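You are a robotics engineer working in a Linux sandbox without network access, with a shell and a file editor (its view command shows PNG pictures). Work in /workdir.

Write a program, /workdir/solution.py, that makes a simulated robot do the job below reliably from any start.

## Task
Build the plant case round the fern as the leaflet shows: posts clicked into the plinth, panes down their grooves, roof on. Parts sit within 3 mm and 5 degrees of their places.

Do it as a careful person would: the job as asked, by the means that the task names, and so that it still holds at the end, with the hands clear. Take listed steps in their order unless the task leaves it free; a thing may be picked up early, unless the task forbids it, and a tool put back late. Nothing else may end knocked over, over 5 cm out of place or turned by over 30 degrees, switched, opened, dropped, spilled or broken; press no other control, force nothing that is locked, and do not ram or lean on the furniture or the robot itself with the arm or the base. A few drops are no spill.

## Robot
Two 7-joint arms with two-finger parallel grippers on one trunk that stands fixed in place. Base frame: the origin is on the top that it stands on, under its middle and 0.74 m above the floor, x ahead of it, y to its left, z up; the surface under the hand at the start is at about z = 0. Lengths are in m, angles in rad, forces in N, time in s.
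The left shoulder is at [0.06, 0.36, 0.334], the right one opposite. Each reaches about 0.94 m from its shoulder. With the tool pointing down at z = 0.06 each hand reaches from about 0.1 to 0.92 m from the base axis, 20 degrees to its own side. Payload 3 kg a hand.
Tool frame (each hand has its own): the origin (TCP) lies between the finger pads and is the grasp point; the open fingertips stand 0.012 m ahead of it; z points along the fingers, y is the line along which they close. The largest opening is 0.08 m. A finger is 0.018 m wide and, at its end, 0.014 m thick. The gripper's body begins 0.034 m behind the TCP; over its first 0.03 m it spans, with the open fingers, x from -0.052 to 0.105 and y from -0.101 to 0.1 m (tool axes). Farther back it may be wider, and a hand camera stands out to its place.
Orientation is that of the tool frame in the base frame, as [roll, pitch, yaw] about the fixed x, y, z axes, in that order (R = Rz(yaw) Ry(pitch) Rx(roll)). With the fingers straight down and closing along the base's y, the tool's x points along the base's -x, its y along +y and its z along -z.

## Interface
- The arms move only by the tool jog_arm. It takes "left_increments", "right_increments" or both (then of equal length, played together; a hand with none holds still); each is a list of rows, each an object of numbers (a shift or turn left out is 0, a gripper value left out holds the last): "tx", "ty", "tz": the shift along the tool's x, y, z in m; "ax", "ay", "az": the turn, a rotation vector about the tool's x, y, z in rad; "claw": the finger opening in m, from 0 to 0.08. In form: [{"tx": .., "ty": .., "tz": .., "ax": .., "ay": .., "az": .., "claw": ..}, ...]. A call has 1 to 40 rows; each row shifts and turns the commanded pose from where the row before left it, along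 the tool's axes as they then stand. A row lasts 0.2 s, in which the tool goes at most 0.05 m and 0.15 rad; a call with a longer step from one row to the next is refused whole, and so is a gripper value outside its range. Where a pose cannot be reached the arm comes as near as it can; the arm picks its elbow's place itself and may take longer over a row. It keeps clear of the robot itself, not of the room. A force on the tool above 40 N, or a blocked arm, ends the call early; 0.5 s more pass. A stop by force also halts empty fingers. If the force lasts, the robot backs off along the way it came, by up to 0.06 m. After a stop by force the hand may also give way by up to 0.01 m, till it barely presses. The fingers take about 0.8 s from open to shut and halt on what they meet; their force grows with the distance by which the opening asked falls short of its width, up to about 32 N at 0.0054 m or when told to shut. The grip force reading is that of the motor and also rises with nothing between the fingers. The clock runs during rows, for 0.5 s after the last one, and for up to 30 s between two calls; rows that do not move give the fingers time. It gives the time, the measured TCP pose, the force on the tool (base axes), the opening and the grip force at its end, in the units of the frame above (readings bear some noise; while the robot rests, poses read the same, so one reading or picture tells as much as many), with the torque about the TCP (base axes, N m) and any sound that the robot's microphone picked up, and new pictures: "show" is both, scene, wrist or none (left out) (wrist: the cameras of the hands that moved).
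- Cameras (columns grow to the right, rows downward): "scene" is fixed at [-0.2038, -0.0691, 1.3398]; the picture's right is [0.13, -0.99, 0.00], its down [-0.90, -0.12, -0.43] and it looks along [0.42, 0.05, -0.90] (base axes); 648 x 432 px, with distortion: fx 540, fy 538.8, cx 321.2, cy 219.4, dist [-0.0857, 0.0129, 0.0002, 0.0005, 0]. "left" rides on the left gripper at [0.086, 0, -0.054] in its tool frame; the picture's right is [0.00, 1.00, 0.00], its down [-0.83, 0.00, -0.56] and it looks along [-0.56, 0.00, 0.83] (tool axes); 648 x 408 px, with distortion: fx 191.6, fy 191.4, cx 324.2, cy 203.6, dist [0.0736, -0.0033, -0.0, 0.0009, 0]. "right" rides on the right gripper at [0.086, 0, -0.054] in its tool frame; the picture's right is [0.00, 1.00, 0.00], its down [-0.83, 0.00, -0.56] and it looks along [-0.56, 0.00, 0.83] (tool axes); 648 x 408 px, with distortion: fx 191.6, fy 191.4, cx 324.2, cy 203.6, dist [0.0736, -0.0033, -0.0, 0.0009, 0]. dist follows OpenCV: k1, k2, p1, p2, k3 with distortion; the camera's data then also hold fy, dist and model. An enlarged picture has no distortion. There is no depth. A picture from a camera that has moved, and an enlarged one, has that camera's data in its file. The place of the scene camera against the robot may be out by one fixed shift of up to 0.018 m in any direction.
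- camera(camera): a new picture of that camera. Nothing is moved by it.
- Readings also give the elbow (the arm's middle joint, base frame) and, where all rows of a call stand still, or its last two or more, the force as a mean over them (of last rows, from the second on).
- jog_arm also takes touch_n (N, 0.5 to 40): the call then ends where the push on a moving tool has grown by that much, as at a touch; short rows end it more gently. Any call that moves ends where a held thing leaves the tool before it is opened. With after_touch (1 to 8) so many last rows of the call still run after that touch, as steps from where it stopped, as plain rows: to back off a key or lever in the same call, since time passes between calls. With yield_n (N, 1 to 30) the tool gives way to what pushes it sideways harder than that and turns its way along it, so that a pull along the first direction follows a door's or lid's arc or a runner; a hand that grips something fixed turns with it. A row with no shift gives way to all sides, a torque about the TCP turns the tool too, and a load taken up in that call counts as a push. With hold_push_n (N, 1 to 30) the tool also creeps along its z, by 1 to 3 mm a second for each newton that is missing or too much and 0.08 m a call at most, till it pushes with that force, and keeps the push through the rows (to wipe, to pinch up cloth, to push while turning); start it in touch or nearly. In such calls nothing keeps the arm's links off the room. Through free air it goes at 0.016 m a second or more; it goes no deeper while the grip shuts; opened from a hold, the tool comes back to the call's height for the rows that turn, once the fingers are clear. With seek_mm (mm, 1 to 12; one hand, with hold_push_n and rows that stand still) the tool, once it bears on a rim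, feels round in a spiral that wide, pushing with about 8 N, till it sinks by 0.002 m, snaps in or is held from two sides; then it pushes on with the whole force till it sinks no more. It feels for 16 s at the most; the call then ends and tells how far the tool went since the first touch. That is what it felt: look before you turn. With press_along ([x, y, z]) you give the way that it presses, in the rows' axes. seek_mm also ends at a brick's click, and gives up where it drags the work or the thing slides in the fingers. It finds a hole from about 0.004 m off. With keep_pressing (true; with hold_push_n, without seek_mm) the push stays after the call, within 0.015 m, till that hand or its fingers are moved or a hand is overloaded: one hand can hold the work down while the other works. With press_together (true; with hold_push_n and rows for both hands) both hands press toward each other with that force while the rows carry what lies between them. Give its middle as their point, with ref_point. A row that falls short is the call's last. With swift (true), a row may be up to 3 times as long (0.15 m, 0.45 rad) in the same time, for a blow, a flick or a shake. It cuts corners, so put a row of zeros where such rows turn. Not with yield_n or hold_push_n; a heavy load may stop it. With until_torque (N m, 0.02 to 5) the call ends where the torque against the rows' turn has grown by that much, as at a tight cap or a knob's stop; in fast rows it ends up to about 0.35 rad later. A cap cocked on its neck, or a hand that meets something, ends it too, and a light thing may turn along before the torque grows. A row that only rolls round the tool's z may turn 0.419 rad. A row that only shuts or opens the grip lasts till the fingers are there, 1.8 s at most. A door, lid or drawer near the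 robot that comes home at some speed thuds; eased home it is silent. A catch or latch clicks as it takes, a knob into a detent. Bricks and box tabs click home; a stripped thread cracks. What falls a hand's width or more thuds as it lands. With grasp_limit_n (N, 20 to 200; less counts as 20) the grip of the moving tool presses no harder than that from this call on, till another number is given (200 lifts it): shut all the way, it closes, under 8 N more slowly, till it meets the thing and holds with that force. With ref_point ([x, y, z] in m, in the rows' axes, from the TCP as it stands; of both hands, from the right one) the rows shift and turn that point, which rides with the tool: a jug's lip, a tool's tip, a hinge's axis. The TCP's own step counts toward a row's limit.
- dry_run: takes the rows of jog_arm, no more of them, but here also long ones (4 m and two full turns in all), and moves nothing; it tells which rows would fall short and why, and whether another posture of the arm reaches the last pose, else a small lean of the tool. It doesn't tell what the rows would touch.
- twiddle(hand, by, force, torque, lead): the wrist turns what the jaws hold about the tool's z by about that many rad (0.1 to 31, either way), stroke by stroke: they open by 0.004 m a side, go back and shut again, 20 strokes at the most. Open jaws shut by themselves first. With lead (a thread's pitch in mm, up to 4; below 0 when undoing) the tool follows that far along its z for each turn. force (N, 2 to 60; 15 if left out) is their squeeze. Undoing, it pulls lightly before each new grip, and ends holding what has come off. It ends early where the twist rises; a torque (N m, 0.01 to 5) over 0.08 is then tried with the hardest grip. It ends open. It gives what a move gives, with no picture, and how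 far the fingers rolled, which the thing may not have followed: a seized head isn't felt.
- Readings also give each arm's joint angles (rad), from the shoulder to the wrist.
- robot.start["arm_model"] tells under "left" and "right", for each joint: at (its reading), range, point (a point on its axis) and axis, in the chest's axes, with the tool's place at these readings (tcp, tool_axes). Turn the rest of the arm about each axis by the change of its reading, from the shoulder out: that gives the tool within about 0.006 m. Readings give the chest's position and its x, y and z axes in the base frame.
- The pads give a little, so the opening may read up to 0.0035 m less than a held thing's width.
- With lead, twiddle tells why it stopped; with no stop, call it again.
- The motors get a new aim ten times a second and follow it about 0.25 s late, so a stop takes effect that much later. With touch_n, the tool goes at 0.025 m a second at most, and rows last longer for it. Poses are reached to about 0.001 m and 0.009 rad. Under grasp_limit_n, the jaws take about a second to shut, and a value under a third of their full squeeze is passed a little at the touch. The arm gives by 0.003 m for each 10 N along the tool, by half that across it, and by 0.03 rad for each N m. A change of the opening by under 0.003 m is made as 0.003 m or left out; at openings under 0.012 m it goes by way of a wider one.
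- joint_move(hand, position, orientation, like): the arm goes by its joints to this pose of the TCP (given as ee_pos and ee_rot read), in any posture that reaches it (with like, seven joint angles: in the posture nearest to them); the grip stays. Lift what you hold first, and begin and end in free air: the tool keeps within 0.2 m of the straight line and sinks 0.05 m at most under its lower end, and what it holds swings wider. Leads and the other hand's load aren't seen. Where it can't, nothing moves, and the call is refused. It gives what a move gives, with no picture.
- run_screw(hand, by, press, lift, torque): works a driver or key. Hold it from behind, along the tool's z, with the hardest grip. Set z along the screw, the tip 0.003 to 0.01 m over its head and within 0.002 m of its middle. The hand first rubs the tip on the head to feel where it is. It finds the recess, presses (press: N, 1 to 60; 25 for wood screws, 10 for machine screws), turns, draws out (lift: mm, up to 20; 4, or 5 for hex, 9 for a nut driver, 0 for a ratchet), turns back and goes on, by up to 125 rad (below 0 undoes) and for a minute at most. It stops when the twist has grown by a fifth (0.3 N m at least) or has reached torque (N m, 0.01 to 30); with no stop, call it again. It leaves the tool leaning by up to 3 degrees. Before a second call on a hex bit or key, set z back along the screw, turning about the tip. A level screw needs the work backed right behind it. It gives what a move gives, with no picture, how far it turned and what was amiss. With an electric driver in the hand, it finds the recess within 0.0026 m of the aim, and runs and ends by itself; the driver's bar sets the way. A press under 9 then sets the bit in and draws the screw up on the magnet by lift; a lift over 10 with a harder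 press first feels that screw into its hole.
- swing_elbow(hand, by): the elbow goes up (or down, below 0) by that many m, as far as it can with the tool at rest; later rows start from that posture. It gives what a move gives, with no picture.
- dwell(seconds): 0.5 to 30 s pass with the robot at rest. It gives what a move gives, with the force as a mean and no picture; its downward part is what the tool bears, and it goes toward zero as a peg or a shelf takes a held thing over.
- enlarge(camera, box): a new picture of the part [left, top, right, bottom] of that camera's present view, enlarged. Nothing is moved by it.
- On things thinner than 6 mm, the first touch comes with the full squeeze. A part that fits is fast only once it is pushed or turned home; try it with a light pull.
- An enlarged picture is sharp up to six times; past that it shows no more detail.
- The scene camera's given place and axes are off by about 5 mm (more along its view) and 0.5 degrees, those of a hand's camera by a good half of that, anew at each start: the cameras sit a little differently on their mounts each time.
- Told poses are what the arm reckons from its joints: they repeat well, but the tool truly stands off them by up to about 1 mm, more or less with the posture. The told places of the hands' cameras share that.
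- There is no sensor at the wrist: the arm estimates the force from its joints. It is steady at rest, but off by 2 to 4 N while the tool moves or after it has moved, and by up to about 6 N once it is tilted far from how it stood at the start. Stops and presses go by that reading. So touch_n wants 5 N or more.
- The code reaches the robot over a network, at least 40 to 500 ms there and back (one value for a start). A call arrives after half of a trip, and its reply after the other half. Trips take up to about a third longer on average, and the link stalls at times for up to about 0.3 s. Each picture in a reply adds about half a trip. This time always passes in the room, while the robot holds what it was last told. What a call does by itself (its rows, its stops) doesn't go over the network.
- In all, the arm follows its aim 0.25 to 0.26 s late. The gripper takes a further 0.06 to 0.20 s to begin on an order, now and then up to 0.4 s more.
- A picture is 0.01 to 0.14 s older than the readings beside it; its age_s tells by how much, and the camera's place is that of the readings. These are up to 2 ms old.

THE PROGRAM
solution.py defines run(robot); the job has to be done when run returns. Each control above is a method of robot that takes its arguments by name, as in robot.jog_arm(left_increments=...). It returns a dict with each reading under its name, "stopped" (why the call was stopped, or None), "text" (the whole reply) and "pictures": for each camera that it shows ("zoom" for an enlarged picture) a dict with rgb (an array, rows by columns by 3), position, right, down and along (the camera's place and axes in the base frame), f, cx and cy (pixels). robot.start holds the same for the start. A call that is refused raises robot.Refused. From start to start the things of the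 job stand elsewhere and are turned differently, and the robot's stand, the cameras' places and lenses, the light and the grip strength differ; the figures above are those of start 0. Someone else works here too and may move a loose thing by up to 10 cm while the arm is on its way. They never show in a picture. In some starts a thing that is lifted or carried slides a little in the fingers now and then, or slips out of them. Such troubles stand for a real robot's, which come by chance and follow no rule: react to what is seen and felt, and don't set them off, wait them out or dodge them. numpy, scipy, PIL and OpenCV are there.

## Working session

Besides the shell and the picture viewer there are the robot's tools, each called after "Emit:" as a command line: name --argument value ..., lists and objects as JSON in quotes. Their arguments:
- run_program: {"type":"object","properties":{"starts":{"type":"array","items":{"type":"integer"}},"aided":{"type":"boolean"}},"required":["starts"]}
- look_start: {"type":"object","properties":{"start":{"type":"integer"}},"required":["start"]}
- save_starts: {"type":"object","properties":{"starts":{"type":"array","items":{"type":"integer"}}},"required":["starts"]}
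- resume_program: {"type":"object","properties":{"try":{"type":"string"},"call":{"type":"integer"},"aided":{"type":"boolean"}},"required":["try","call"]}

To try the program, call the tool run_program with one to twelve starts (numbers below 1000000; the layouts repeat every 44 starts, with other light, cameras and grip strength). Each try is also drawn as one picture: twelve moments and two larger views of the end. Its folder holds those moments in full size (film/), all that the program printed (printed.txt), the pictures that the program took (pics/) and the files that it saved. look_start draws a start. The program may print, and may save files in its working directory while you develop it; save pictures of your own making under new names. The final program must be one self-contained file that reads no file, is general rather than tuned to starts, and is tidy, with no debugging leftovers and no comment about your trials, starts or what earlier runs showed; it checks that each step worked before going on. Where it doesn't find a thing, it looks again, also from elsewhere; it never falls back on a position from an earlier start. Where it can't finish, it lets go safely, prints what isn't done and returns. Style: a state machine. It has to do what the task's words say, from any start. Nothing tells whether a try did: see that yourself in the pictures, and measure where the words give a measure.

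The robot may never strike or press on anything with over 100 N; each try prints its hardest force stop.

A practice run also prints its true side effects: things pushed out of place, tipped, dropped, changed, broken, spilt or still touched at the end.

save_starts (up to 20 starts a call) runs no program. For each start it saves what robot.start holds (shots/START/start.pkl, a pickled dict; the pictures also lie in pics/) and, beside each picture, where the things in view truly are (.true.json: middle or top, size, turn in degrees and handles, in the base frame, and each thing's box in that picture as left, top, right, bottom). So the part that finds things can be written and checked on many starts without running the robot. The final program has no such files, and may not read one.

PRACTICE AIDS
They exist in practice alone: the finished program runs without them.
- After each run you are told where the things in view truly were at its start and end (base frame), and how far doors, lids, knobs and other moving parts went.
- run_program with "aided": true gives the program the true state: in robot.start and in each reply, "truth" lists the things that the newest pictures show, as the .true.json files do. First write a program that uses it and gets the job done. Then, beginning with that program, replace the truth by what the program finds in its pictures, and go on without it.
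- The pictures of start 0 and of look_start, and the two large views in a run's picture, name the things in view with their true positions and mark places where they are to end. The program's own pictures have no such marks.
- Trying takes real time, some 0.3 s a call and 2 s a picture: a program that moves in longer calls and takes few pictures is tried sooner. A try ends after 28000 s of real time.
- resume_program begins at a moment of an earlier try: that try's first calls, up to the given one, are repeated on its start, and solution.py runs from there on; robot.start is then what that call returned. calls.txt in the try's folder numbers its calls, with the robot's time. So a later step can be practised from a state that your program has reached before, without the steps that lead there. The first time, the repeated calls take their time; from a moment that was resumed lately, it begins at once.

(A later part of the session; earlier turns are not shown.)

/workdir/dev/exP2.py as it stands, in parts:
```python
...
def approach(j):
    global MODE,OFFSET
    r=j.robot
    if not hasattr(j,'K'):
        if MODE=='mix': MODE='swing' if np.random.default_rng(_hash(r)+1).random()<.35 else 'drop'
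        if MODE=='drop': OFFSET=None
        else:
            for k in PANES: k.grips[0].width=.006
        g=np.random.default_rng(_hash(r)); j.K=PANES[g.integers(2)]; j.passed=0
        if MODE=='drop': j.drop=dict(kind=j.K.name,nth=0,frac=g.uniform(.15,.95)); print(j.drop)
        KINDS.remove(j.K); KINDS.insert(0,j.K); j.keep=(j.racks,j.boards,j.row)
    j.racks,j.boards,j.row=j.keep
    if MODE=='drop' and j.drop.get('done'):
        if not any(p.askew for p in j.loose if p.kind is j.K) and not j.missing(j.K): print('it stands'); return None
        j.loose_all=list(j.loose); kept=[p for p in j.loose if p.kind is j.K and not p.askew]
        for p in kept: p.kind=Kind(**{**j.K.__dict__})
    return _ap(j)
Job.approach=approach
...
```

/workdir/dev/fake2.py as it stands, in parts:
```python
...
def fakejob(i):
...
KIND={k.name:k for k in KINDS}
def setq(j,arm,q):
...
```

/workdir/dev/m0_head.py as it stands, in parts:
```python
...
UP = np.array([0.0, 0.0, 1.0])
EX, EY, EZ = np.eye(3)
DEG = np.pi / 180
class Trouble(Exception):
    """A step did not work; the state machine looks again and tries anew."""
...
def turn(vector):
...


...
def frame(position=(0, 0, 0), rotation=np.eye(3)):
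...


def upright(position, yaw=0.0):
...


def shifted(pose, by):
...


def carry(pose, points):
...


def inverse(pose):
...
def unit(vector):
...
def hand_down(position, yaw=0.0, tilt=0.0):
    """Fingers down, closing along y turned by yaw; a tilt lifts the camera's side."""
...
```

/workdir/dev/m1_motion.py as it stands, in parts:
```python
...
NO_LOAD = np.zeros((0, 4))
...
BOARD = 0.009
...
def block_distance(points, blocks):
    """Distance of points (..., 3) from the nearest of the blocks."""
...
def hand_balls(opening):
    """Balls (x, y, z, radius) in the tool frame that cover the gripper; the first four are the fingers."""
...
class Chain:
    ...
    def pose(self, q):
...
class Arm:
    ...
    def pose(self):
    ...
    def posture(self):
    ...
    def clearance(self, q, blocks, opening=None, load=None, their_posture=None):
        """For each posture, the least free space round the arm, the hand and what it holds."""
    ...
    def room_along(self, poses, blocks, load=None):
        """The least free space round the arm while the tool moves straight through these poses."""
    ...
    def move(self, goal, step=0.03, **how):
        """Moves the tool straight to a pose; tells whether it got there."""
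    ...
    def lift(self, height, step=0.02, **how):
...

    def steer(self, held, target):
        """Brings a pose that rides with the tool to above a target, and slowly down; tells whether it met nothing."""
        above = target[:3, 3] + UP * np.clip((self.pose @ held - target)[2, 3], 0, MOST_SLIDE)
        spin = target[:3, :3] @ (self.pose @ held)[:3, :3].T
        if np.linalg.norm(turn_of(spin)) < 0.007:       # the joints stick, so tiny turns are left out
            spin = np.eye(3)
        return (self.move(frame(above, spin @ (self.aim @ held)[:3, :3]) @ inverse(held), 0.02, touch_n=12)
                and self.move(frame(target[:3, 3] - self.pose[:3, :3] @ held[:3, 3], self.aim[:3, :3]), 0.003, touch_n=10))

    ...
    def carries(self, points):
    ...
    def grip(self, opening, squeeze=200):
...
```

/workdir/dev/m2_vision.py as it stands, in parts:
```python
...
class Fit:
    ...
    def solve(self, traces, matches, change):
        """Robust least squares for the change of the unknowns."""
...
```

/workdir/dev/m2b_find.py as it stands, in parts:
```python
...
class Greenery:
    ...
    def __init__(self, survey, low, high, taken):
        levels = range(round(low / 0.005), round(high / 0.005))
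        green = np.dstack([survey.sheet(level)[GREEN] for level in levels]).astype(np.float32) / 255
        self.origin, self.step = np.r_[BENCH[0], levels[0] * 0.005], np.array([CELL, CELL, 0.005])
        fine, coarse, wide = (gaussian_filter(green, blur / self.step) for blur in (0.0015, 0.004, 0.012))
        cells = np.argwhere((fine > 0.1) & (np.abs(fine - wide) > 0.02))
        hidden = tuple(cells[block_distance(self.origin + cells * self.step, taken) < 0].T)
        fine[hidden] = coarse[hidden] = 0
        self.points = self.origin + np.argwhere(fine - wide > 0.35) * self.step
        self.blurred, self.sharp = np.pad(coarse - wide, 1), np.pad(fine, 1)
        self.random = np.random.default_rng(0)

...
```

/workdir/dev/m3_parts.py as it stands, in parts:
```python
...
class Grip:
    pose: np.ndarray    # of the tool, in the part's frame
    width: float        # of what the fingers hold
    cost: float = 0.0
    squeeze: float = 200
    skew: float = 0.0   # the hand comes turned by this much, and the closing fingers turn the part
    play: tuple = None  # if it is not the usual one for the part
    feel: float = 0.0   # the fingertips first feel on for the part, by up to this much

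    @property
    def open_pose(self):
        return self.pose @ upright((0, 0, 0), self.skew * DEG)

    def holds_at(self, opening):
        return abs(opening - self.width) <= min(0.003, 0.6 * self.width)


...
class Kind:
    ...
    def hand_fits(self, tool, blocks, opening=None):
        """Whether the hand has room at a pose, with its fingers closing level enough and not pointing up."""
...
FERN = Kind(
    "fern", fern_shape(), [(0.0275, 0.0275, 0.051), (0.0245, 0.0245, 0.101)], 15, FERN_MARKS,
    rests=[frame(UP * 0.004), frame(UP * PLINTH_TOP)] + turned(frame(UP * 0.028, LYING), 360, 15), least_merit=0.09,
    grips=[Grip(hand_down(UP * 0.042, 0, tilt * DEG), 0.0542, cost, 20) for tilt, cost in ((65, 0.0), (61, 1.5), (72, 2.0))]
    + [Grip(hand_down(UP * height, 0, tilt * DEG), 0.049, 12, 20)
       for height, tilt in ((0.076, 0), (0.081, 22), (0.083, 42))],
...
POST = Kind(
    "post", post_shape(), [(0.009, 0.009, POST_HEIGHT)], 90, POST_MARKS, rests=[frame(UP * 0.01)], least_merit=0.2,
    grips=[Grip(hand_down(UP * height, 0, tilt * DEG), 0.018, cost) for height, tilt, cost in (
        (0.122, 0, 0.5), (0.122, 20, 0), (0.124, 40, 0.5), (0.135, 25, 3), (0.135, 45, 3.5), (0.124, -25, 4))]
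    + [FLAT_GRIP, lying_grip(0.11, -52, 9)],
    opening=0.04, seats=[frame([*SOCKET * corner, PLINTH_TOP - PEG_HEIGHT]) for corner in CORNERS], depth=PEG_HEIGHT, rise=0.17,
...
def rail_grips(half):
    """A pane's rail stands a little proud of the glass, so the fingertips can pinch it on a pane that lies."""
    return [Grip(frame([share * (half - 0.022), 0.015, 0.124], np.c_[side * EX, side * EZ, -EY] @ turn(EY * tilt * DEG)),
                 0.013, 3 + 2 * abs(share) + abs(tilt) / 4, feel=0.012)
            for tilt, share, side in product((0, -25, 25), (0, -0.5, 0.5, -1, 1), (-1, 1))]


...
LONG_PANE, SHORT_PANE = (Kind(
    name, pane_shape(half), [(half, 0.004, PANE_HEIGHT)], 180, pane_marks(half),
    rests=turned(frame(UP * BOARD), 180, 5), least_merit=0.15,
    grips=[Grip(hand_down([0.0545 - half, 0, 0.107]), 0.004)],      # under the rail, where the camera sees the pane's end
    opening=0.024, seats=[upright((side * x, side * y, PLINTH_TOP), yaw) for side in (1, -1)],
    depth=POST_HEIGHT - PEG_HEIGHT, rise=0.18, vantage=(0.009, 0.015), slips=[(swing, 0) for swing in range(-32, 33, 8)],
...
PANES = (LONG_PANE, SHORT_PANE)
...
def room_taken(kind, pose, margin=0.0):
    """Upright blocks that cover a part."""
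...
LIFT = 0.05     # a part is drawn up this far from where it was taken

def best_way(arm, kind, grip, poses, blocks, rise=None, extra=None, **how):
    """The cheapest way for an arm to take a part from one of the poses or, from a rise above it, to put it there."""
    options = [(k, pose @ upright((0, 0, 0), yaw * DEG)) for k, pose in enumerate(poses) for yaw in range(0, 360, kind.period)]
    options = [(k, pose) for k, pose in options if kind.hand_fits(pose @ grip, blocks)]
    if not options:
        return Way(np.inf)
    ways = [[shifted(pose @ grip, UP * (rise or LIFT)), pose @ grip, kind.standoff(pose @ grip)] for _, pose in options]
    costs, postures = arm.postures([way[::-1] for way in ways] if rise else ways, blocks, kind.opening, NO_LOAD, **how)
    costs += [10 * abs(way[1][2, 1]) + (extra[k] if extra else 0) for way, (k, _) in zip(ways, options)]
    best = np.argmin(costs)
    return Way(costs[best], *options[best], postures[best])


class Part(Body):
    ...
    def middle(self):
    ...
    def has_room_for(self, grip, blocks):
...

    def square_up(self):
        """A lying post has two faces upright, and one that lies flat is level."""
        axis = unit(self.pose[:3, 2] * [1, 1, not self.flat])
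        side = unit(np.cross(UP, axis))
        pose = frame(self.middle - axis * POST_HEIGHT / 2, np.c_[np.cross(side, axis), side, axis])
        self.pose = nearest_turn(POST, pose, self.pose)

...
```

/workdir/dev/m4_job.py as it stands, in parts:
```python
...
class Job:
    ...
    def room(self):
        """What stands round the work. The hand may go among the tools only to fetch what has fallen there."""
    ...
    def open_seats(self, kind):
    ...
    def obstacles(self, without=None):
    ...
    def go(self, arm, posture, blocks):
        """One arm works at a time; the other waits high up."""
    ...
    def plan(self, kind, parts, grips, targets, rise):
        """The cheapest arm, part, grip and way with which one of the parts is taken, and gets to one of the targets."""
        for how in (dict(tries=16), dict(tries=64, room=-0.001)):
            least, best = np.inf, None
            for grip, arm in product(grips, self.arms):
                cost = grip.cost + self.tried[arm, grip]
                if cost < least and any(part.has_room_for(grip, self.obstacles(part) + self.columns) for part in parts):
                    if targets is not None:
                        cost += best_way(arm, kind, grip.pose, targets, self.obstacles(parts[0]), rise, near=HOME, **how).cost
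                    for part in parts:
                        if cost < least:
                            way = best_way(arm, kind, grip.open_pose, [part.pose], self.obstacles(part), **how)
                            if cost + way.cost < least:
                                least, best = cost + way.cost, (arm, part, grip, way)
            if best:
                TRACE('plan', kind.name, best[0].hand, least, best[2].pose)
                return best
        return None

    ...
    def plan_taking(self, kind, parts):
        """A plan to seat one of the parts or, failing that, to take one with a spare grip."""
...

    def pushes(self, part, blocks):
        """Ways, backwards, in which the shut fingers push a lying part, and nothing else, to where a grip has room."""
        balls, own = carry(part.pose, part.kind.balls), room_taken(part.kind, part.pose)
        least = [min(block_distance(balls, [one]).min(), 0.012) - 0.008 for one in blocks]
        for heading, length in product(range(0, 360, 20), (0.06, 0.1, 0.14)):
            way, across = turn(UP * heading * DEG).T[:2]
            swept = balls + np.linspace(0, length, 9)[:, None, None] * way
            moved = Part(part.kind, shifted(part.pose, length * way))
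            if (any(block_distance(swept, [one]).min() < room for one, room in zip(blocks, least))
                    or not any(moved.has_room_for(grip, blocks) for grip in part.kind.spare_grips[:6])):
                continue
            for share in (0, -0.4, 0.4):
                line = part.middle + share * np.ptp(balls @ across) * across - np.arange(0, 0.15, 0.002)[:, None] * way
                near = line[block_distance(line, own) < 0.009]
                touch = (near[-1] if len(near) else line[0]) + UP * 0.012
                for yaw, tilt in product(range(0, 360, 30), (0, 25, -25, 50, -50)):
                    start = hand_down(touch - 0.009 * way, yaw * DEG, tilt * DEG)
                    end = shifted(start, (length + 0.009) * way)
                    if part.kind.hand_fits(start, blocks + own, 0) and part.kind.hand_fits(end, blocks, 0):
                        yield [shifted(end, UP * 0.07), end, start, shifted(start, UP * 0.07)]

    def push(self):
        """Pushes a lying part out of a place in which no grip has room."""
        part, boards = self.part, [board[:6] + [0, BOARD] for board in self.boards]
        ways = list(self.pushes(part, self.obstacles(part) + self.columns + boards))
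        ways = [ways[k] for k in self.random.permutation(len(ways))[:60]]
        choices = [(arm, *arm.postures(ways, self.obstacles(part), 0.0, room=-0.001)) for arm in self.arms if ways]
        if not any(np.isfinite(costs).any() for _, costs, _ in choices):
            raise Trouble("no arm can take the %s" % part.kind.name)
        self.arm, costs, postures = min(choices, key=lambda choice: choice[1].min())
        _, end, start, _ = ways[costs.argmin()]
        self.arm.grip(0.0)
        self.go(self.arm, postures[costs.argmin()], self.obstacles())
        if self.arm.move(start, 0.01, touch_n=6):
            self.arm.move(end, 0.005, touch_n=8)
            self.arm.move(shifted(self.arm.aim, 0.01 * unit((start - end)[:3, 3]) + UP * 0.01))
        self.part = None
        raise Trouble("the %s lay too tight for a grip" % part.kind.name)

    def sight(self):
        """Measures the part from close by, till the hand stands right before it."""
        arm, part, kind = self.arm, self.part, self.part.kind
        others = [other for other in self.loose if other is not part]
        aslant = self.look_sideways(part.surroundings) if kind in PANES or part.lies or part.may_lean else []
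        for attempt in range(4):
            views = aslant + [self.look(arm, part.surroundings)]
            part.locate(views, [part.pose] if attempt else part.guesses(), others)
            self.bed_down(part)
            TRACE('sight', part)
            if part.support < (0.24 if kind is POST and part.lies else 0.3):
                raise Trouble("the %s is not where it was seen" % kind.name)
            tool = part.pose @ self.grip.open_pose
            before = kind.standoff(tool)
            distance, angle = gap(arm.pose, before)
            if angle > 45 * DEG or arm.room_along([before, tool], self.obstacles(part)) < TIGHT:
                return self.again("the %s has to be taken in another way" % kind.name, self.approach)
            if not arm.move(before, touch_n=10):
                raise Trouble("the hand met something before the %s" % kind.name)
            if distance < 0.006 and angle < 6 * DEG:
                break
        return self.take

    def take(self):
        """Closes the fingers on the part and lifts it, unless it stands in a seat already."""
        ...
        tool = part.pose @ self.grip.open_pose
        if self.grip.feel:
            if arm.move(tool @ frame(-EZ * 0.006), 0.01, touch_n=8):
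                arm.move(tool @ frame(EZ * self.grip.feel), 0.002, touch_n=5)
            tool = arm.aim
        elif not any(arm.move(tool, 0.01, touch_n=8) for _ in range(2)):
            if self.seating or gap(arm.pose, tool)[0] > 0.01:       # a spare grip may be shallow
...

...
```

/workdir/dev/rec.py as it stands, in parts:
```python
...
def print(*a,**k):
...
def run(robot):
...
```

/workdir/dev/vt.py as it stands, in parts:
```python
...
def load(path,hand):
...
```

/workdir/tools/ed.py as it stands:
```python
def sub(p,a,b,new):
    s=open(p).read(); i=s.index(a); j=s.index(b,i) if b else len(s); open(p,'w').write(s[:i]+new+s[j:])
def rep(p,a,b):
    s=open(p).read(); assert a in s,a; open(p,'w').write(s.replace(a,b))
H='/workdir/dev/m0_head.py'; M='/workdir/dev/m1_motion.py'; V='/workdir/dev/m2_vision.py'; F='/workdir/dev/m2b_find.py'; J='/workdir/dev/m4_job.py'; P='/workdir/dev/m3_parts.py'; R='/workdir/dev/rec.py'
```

```bash
cd /workdir && cat >> dev/fake2.py <<'E'
def viewjob(run,n):
    j=fakejob(int(run.split('start')[1])%44); d=pickle.load(open('/workdir/runs/%s/v%03d.pkl'%(run,n),'rb')); st=d['state']; j.reply={**j.reply,**d['rep']}
    j.plinth.pose=st['plinth']; j.loose=[Part(KIND[k],p) for k,p in st['loose']]
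    for k,s in st['built']: b=Part(KIND[k],j.plinth.pose@s); b.seat=[t for t in KIND[k].seats if np.allclose(s,t)][0]; j.built.append(b)
    for a in j.arms: a.aim=a.pose
    return j
E
sed -i "s/    return _ap(j)/    snapshot(j); return _ap(j)/" dev/exP2.py
cat > dev/t_x.py <<'E'
exec(open('/workdir/dev/fake2.py').read())
j=viewjob('042_start3013',126); a=j.arm=j.arms[1]; p=[p for p in j.loose if p.askew][0]; j.loose.remove(p)
g=SHORT_PANE.spare_grips[[k for k,g in enumerate(SHORT_PANE.spare_grips) if abs(g.pose[0,3]+.0162)<.001 and g.pose[0,0]>0][0]]
print(a.posture, a.chain.low,a.chain.high)
q,_=a.chain.solve(a.posture[None],shifted(a.pose,-UP*.02)[None],5,False); setq(j,a,q[0]); j.reply['right_opening']=.0127
j.part=p; p.held=True; p.pose=inverse(g.pose); a.carries(carry(p.pose,SHORT_PANE.balls))
print(q,'clear',a.clearance(q,j.obstacles()),a.clearance(q,j.obstacles(),load=NO_LOAD))
for h in (.02,.05,.08,.1,.15,.2): print(h,a.room_along([shifted(a.pose,UP*h)],j.obstacles(),NO_LOAD),a.chain.solve(a.posture[None],shifted(a.pose,UP*h)[None],9,False)[0])
pts=carry(a.pose,a.load[:,:3])
for b in j.obstacles()+j.columns:
    d=block_distance(pts,[b]).min()
    if d<.04: print(np.round(b,3),d)
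E
python3 dev/t_x.py
```

```text
[-1.23   0.112  1.03   2.782  2.796 -0.328  1.152] [-2.802 -1.668 -2.802  0.135 -2.802 -0.516 -3.588] [2.802 1.668 2.802 3.007 2.802 3.064 2.017]
[[-1.012  0.176  0.886  2.808  2.557 -0.274  1.46 ]] clear [0.022] [0.029]
0.02 0.029574809753046223 [[-1.274  0.117  1.081  2.785  2.772 -0.331  1.18 ]]
0.05 -1.0 [[-1.603 -0.119  1.192  2.776  3.375 -0.425  0.397]]
0.08 -1.0 [[-1.336 -0.235  0.883  2.78   3.467 -0.54   0.275]]
0.1 -1.0 [[-1.341 -0.332  0.848  2.781  3.542 -0.627  0.172]]
0.15 -1.0 [[-1.314 -0.503  0.757  2.75   3.586 -0.825  0.088]]
0.2 -1.0 [[-1.295 -0.612  0.681  2.689  3.567 -0.996  0.073]]
[ 0.323 -0.275 -1.571  0.042  0.015  0.     0.     0.037] 0.038012607384446714
[ 0.38  -0.274  1.566  0.055  0.005  0.     0.     0.139] 0.03784499158126256
```

```bash
cd /workdir && python3 - <<'E'
exec(open('tools/ed.py').read())
rep(F,'''        cells = np.argwhere((fine > 0.1) & (np.abs(fine - wide) > 0.02))
        hidden = tuple(cells[block_distance(self.origin + cells * self.step, taken) < 0].T)
        fine[hidden] = coarse[hidden] = 0
''','''        for cells in np.array_split(np.argwhere((fine > 0.1) & (np.abs(fine - wide) > 0.02)), 100):
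            hidden = tuple(cells[block_distance(self.origin + cells * self.step, taken) < 0].T)
            fine[hidden] = coarse[hidden] = 0
''')
rep(P,"def best_way(arm, kind, grip, poses, blocks, rise=None, extra=None, **how):","def best_way(arm, kind, grip, poses, blocks, rise=None, extra=None, lift=LIFT, **how):")
rep(P,"UP * (rise or LIFT)","UP * (rise or lift)")
rep(J,"for how in (dict(tries=16), dict(tries=64, room=-0.001)):","for how in (dict(tries=16, lift=0.14 if targets is None else LIFT), dict(tries=64, room=-0.001)):")
E
cat > dev/t_flat.py <<'E'
exec(open('/workdir/dev/fake2.py').read())
g=np.random.default_rng(int(sys.argv[1])); res=Counter()
def scene():
  while True:
    i=int(g.integers(44)); j=fakejob(i); n=int(g.integers(4)); order=[LONG_PANE]*2+[SHORT_PANE]*2
    if sum(p.kind in PANES for p in j.loose)<4 or not any(p.kind is FERN for p in j.loose): continue
    for k in [FERN]+[POST]*4+order[:n+1]:
        c=[p for p in j.loose if p.kind is k]
        if not c: break
        p=c[g.integers(len(c))]; j.loose.remove(p); p.seat=j.open_seats(k)[0]; j.built.append(p)
    else:
      j.built.pop(); src=p.middle
      for _ in range(300):
        c=src+(j.plinth.pose[:3,3]-src)*g.uniform(0,.7)+g.normal(size=3)*.09; c[2]=0
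        pose=upright(c,g.uniform(0,6.28))@frame(rotation=turn(EX*np.pi/2))@frame(-EZ*.0655); pts=carry(pose,p.kind.balls)
        z=.004
        if block_distance(pts,j.boards).min()<.008: z+=.009
        if block_distance(pts+UP*.02,j.racks).min()<.005: z=.041
        p.pose=shifted(pose,UP*z); B=[b for b in j.obstacles()+j.columns if not any(b is r for r in j.racks)]
        if block_distance(carry(p.pose,p.kind.balls),B).min()>.008: j.loose.append(p); return i,n,j,p,z
if __name__=='__main__':
  for k in range(int(sys.argv[2])):
    i,n,j,p,z=scene(); t=time.time(); fit=sum(p.has_room_for(gr,j.obstacles(p)+j.columns) for gr in p.kind.spare_grips); pl=j.plan_taking(p.kind,[p])
    key='none' if not pl else 'tilt' if pl[2].cost>6 else 'ok'; res[key]+=1
    if key!='ok': print(i,n,key,p.middle.round(2),'rail dir',p.pose[:2,2].round(1),'fits',fit,'%.0fs'%(time.time()-t))
  print(res)
E
python3 dev/t_flat.py 0 40
```

```text
16 0 none [ 0.56 -0.38  0.04] rail dir [-1.  0.] fits 0 0s
15 1 tilt [ 0.38 -0.54  0.01] rail dir [-0.2  1. ] fits 6 0s
7 1 none [ 0.45 -0.29  0.04] rail dir [1.  0.3] fits 0 0s
22 3 none [ 0.22 -0.26  0.01] rail dir [-0.9 -0.5] fits 0 0s
37 1 none [ 0.42 -0.2   0.01] rail dir [-0.4 -0.9] fits 0 0s
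41 0 none [ 0.59 -0.39  0.01] rail dir [-1.  0.] fits 0 0s
27 0 none [ 0.43 -0.08  0.01] rail dir [-0.5  0.9] fits 0 0s
1 3 none [ 0.44 -0.2   0.01] rail dir [0.9 0.4] fits 0 0s
7 2 none [ 0.43 -0.26  0.01] rail dir [-0.1  1. ] fits 0 0s
Counter({'ok': 31, 'none': 8, 'tilt': 1})
```

```bash
cd /workdir && python3 - <<'E'
exec(open('tools/ed.py').read())
sub(J,"    def pushes(self, part, blocks):","    def sight(self):",'''    def pushes(self, part, blocks):
        """Ways, backwards, in which the shut fingers move a lying part, and nothing else, to where a grip has room."""
        kind, balls = part.kind, carry(part.pose, part.kind.balls)
        least = [min(block_distance(balls, [one]).min(), 0.012) - 0.008 for one in blocks]
        for heading, length in product(range(0, 360, 20), (0.06, 0.1, 0.14)):
            way = turn(UP * heading * DEG) @ EX
            swept = balls + np.linspace(0, length, 9)[:, None, None] * way
            moved = Part(kind, shifted(part.pose, length * way))
            if (any(block_distance(swept, [one]).min() < room for one, room in zip(blocks, least))
                    or not any(moved.has_room_for(grip, blocks) for grip in kind.spare_grips[:6])):
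                continue
            for start in part.from_above() if kind in PANES else part.from_behind(way):
                end = shifted(start, (length + 0.009) * way)
                if kind.hand_fits(start, blocks, 0) and kind.hand_fits(end, blocks, 0):
                    yield [shifted(end, UP * 0.07), end, start, shifted(start, UP * 0.07)]

    def push(self):
        """Moves a lying part out of a place in which no grip has room. A pane is pressed on its glass and drawn along."""
        part, boards = self.part, [board[:6] + [0, BOARD] for board in self.boards]
        ways = list(self.pushes(part, self.obstacles(part) + self.columns + boards))
        ways = [ways[k] for k in self.random.permutation(len(ways))[:60]]
        choices = [(arm, *arm.postures(ways, self.obstacles(part), 0.0, room=-0.001)) for arm in self.arms if ways]
        if not any(np.isfinite(costs).any() for _, costs, _ in choices):
            raise Trouble("no arm can take the %s" % part.kind.name)
        arm, costs, postures = min(choices, key=lambda choice: choice[1].min())
        _, end, start, _ = ways[costs.argmin()]
        self.arm, run = arm, (end - start)[:3, 3]
        arm.grip(0.0)
        self.go(arm, postures[costs.argmin()], self.obstacles())
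        if part.kind in PANES:
            arm.touch(start, 0.016)
            arm.move(shifted(arm.aim, run), 0.005, hold_push_n=7, touch_n=15)
            arm.aim = arm.pose
            arm.lift(0.02)
        elif arm.move(start, 0.01, touch_n=6):
            arm.move(end, 0.005, touch_n=8)
            arm.move(shifted(arm.aim, 0.01 * (UP - unit(run))))
        self.part = None
        raise Trouble("the %s lay too tight for a grip" % part.kind.name)

''')
rep(P,'''    def square_up(self):''','''    def from_behind(self, way):
        """Poses of the shut hand from which it pushes the lying part along a level way."""
        balls, own = carry(self.pose, self.kind.balls), room_taken(self.kind, self.pose)
        across = np.cross(UP, way)
        for share in (0, -0.4, 0.4):
            line = self.middle + share * np.ptp(balls @ across) * across - np.arange(0, 0.15, 0.002)[:, None] * way
            near = line[block_distance(line, own) < 0.009]
            touch = (near[-1] if len(near) else line[0]) + UP * 0.012
            for yaw, tilt in product(range(0, 360, 30), (0, 25, -25, 50, -50)):
                start = hand_down(touch - 0.009 * way, yaw * DEG, tilt * DEG)
                if self.kind.hand_fits(start, own, 0):
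                    yield start

    def from_above(self):
        """Poses of the shut hand just over the glass of a lying pane."""
        balls, own = hand_balls(0), room_taken(self.kind, frame())
        for x, z, yaw in product((0, -0.025, 0.025), (0.065, 0.04, 0.09), range(0, 360, 30)):
            start = hand_down(carry(self.pose, [x, 0, z]) + UP * 0.02, yaw * DEG)
            if (block_distance(carry(inverse(self.pose) @ start, balls[:, :3]), own) - balls[:, 3]).min() > -0.002:
                yield start

    def square_up(self):''')
rep(M,'''    def steer(self, held, target):''','''    def touch(self, pose, most):
        """Goes to a pose, and slowly on along the fingers till their tips touch."""
        if self.move(pose, 0.01, touch_n=8):
            self.move(pose @ frame(EZ * most), 0.001, touch_n=5)

    def steer(self, held, target):''')
rep(J,'''            if arm.move(tool @ frame(-EZ * 0.006), 0.01, touch_n=8):
                arm.move(tool @ frame(EZ * self.grip.feel), 0.002, touch_n=5)
            tool = arm.aim
''','''            arm.touch(tool @ frame(-EZ * 0.004), 0.016)
            tool = arm.aim
''')
rep(J,"        if self.grip.feel:","        if self.grip.pinch:")
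rep(P,"    feel: float = 0.0   # the fingertips first feel on for the part, by up to this much","    pinch: bool = False     # the fingertips rest on the part as they close")
rep(P,"feel=0.012)","pinch=True)")
E
cat > dev/t_x.py <<'E'
__name__='x'; exec(open('/workdir/dev/t_flat.py').read())
def test(j,p,label):
    t=time.time(); boards=[b[:6]+[0,BOARD] for b in j.boards]; W=list(j.pushes(p,j.obstacles(p)+j.columns+boards)); n=len(W); t1=time.time()-t
    W=[W[k] for k in j.random.permutation(n)[:60]]; C=[a.postures(W,j.obstacles(p),0.0,room=-.001)[0] for a in j.arms if W]
    print(label,p.middle.round(2),'ways',n,[(int(np.isfinite(c).sum()),round(float(c.min()),1)) for c in C],'%.0f %.0fs'%(t1,time.time()-t))
for k in range(40):
    i,n,j,p,z=scene()
    if not any(p.has_room_for(gr,j.obstacles(p)+j.columns) for gr in p.kind.spare_grips): test(j,p,'%d %d'%(i,n))
for run,n in (('042_start3009',85),('042_start3015',85)):
    import glob; f=sorted(glob.glob('/workdir/runs/%s/v*.pkl'%run))[-1]; j=viewjob(run,int(f[-7:-4])); test(j,[p for p in j.loose if p.askew][0],run)
E
python3 dev/t_x.py 0
```

```text
16 0 [ 0.56 -0.38  0.04] ways 410 [(0, inf), (47, 0.3)] 0 3s
7 1 [ 0.45 -0.29  0.04] ways 219 [(2, 1.4), (30, 1.1)] 0 2s
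22 3 [ 0.22 -0.26  0.01] ways 477 [(51, 0.6), (9, 7.1)] 0 2s
37 1 [ 0.42 -0.2   0.01] ways 270 [(42, 0.7), (40, 0.4)] 0 3s
41 0 [ 0.59 -0.39  0.01] ways 404 [(0, inf), (51, 0.3)] 0 2s
27 0 [ 0.43 -0.08  0.01] ways 78 [(37, 1.1), (38, 0.8)] 0 4s
1 3 [ 0.44 -0.2   0.01] ways 36 [(28, 1.0), (27, 0.7)] 0 2s
7 2 [ 0.43 -0.26  0.01] ways 0 [] 0 0s
042_start3009 [ 0.5  -0.35  0.02] ways 275 [(0, inf), (49, 0.3)] 0 2s
042_start3015 [ 0.44 -0.4   0.06] ways 0 [] 0 0s
```

```bash
cd /workdir && ls bak && mkdir -p bak/043 && cp dev/m*.py bak/043/ && wc -l dev/m*.py && cat build.sh
```

```text
020
024
028
029
032
034
038
039
    90 dev/m0_head.py
   367 dev/m1_motion.py
   375 dev/m2_vision.py
   211 dev/m2b_find.py
   336 dev/m3_parts.py
   832 dev/m4_job.py
  2211 total
#!/bin/bash
# build.sh dev [RUN CALL] -> solution.py with recorder (resuming from a snapshot) ; build.sh final -> tidy
cd /workdir
if [ "$1" = final ]; then
  cat dev/m0_head.py dev/m1_motion.py dev/m2_vision.py dev/m2b_find.py dev/m3_parts.py dev/m4_job.py | python3 tools/strip.py > solution.py
else
  cat dev/m0_head.py dev/m1_motion.py dev/m2_vision.py dev/m2b_find.py dev/m3_parts.py dev/m4_job.py dev/rec.py > solution.py
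  [ -n "$2" ] && echo "RESUME=('$2',$3)" >> solution.py
fi
python3 -m py_compile solution.py && wc -l solution.py
```

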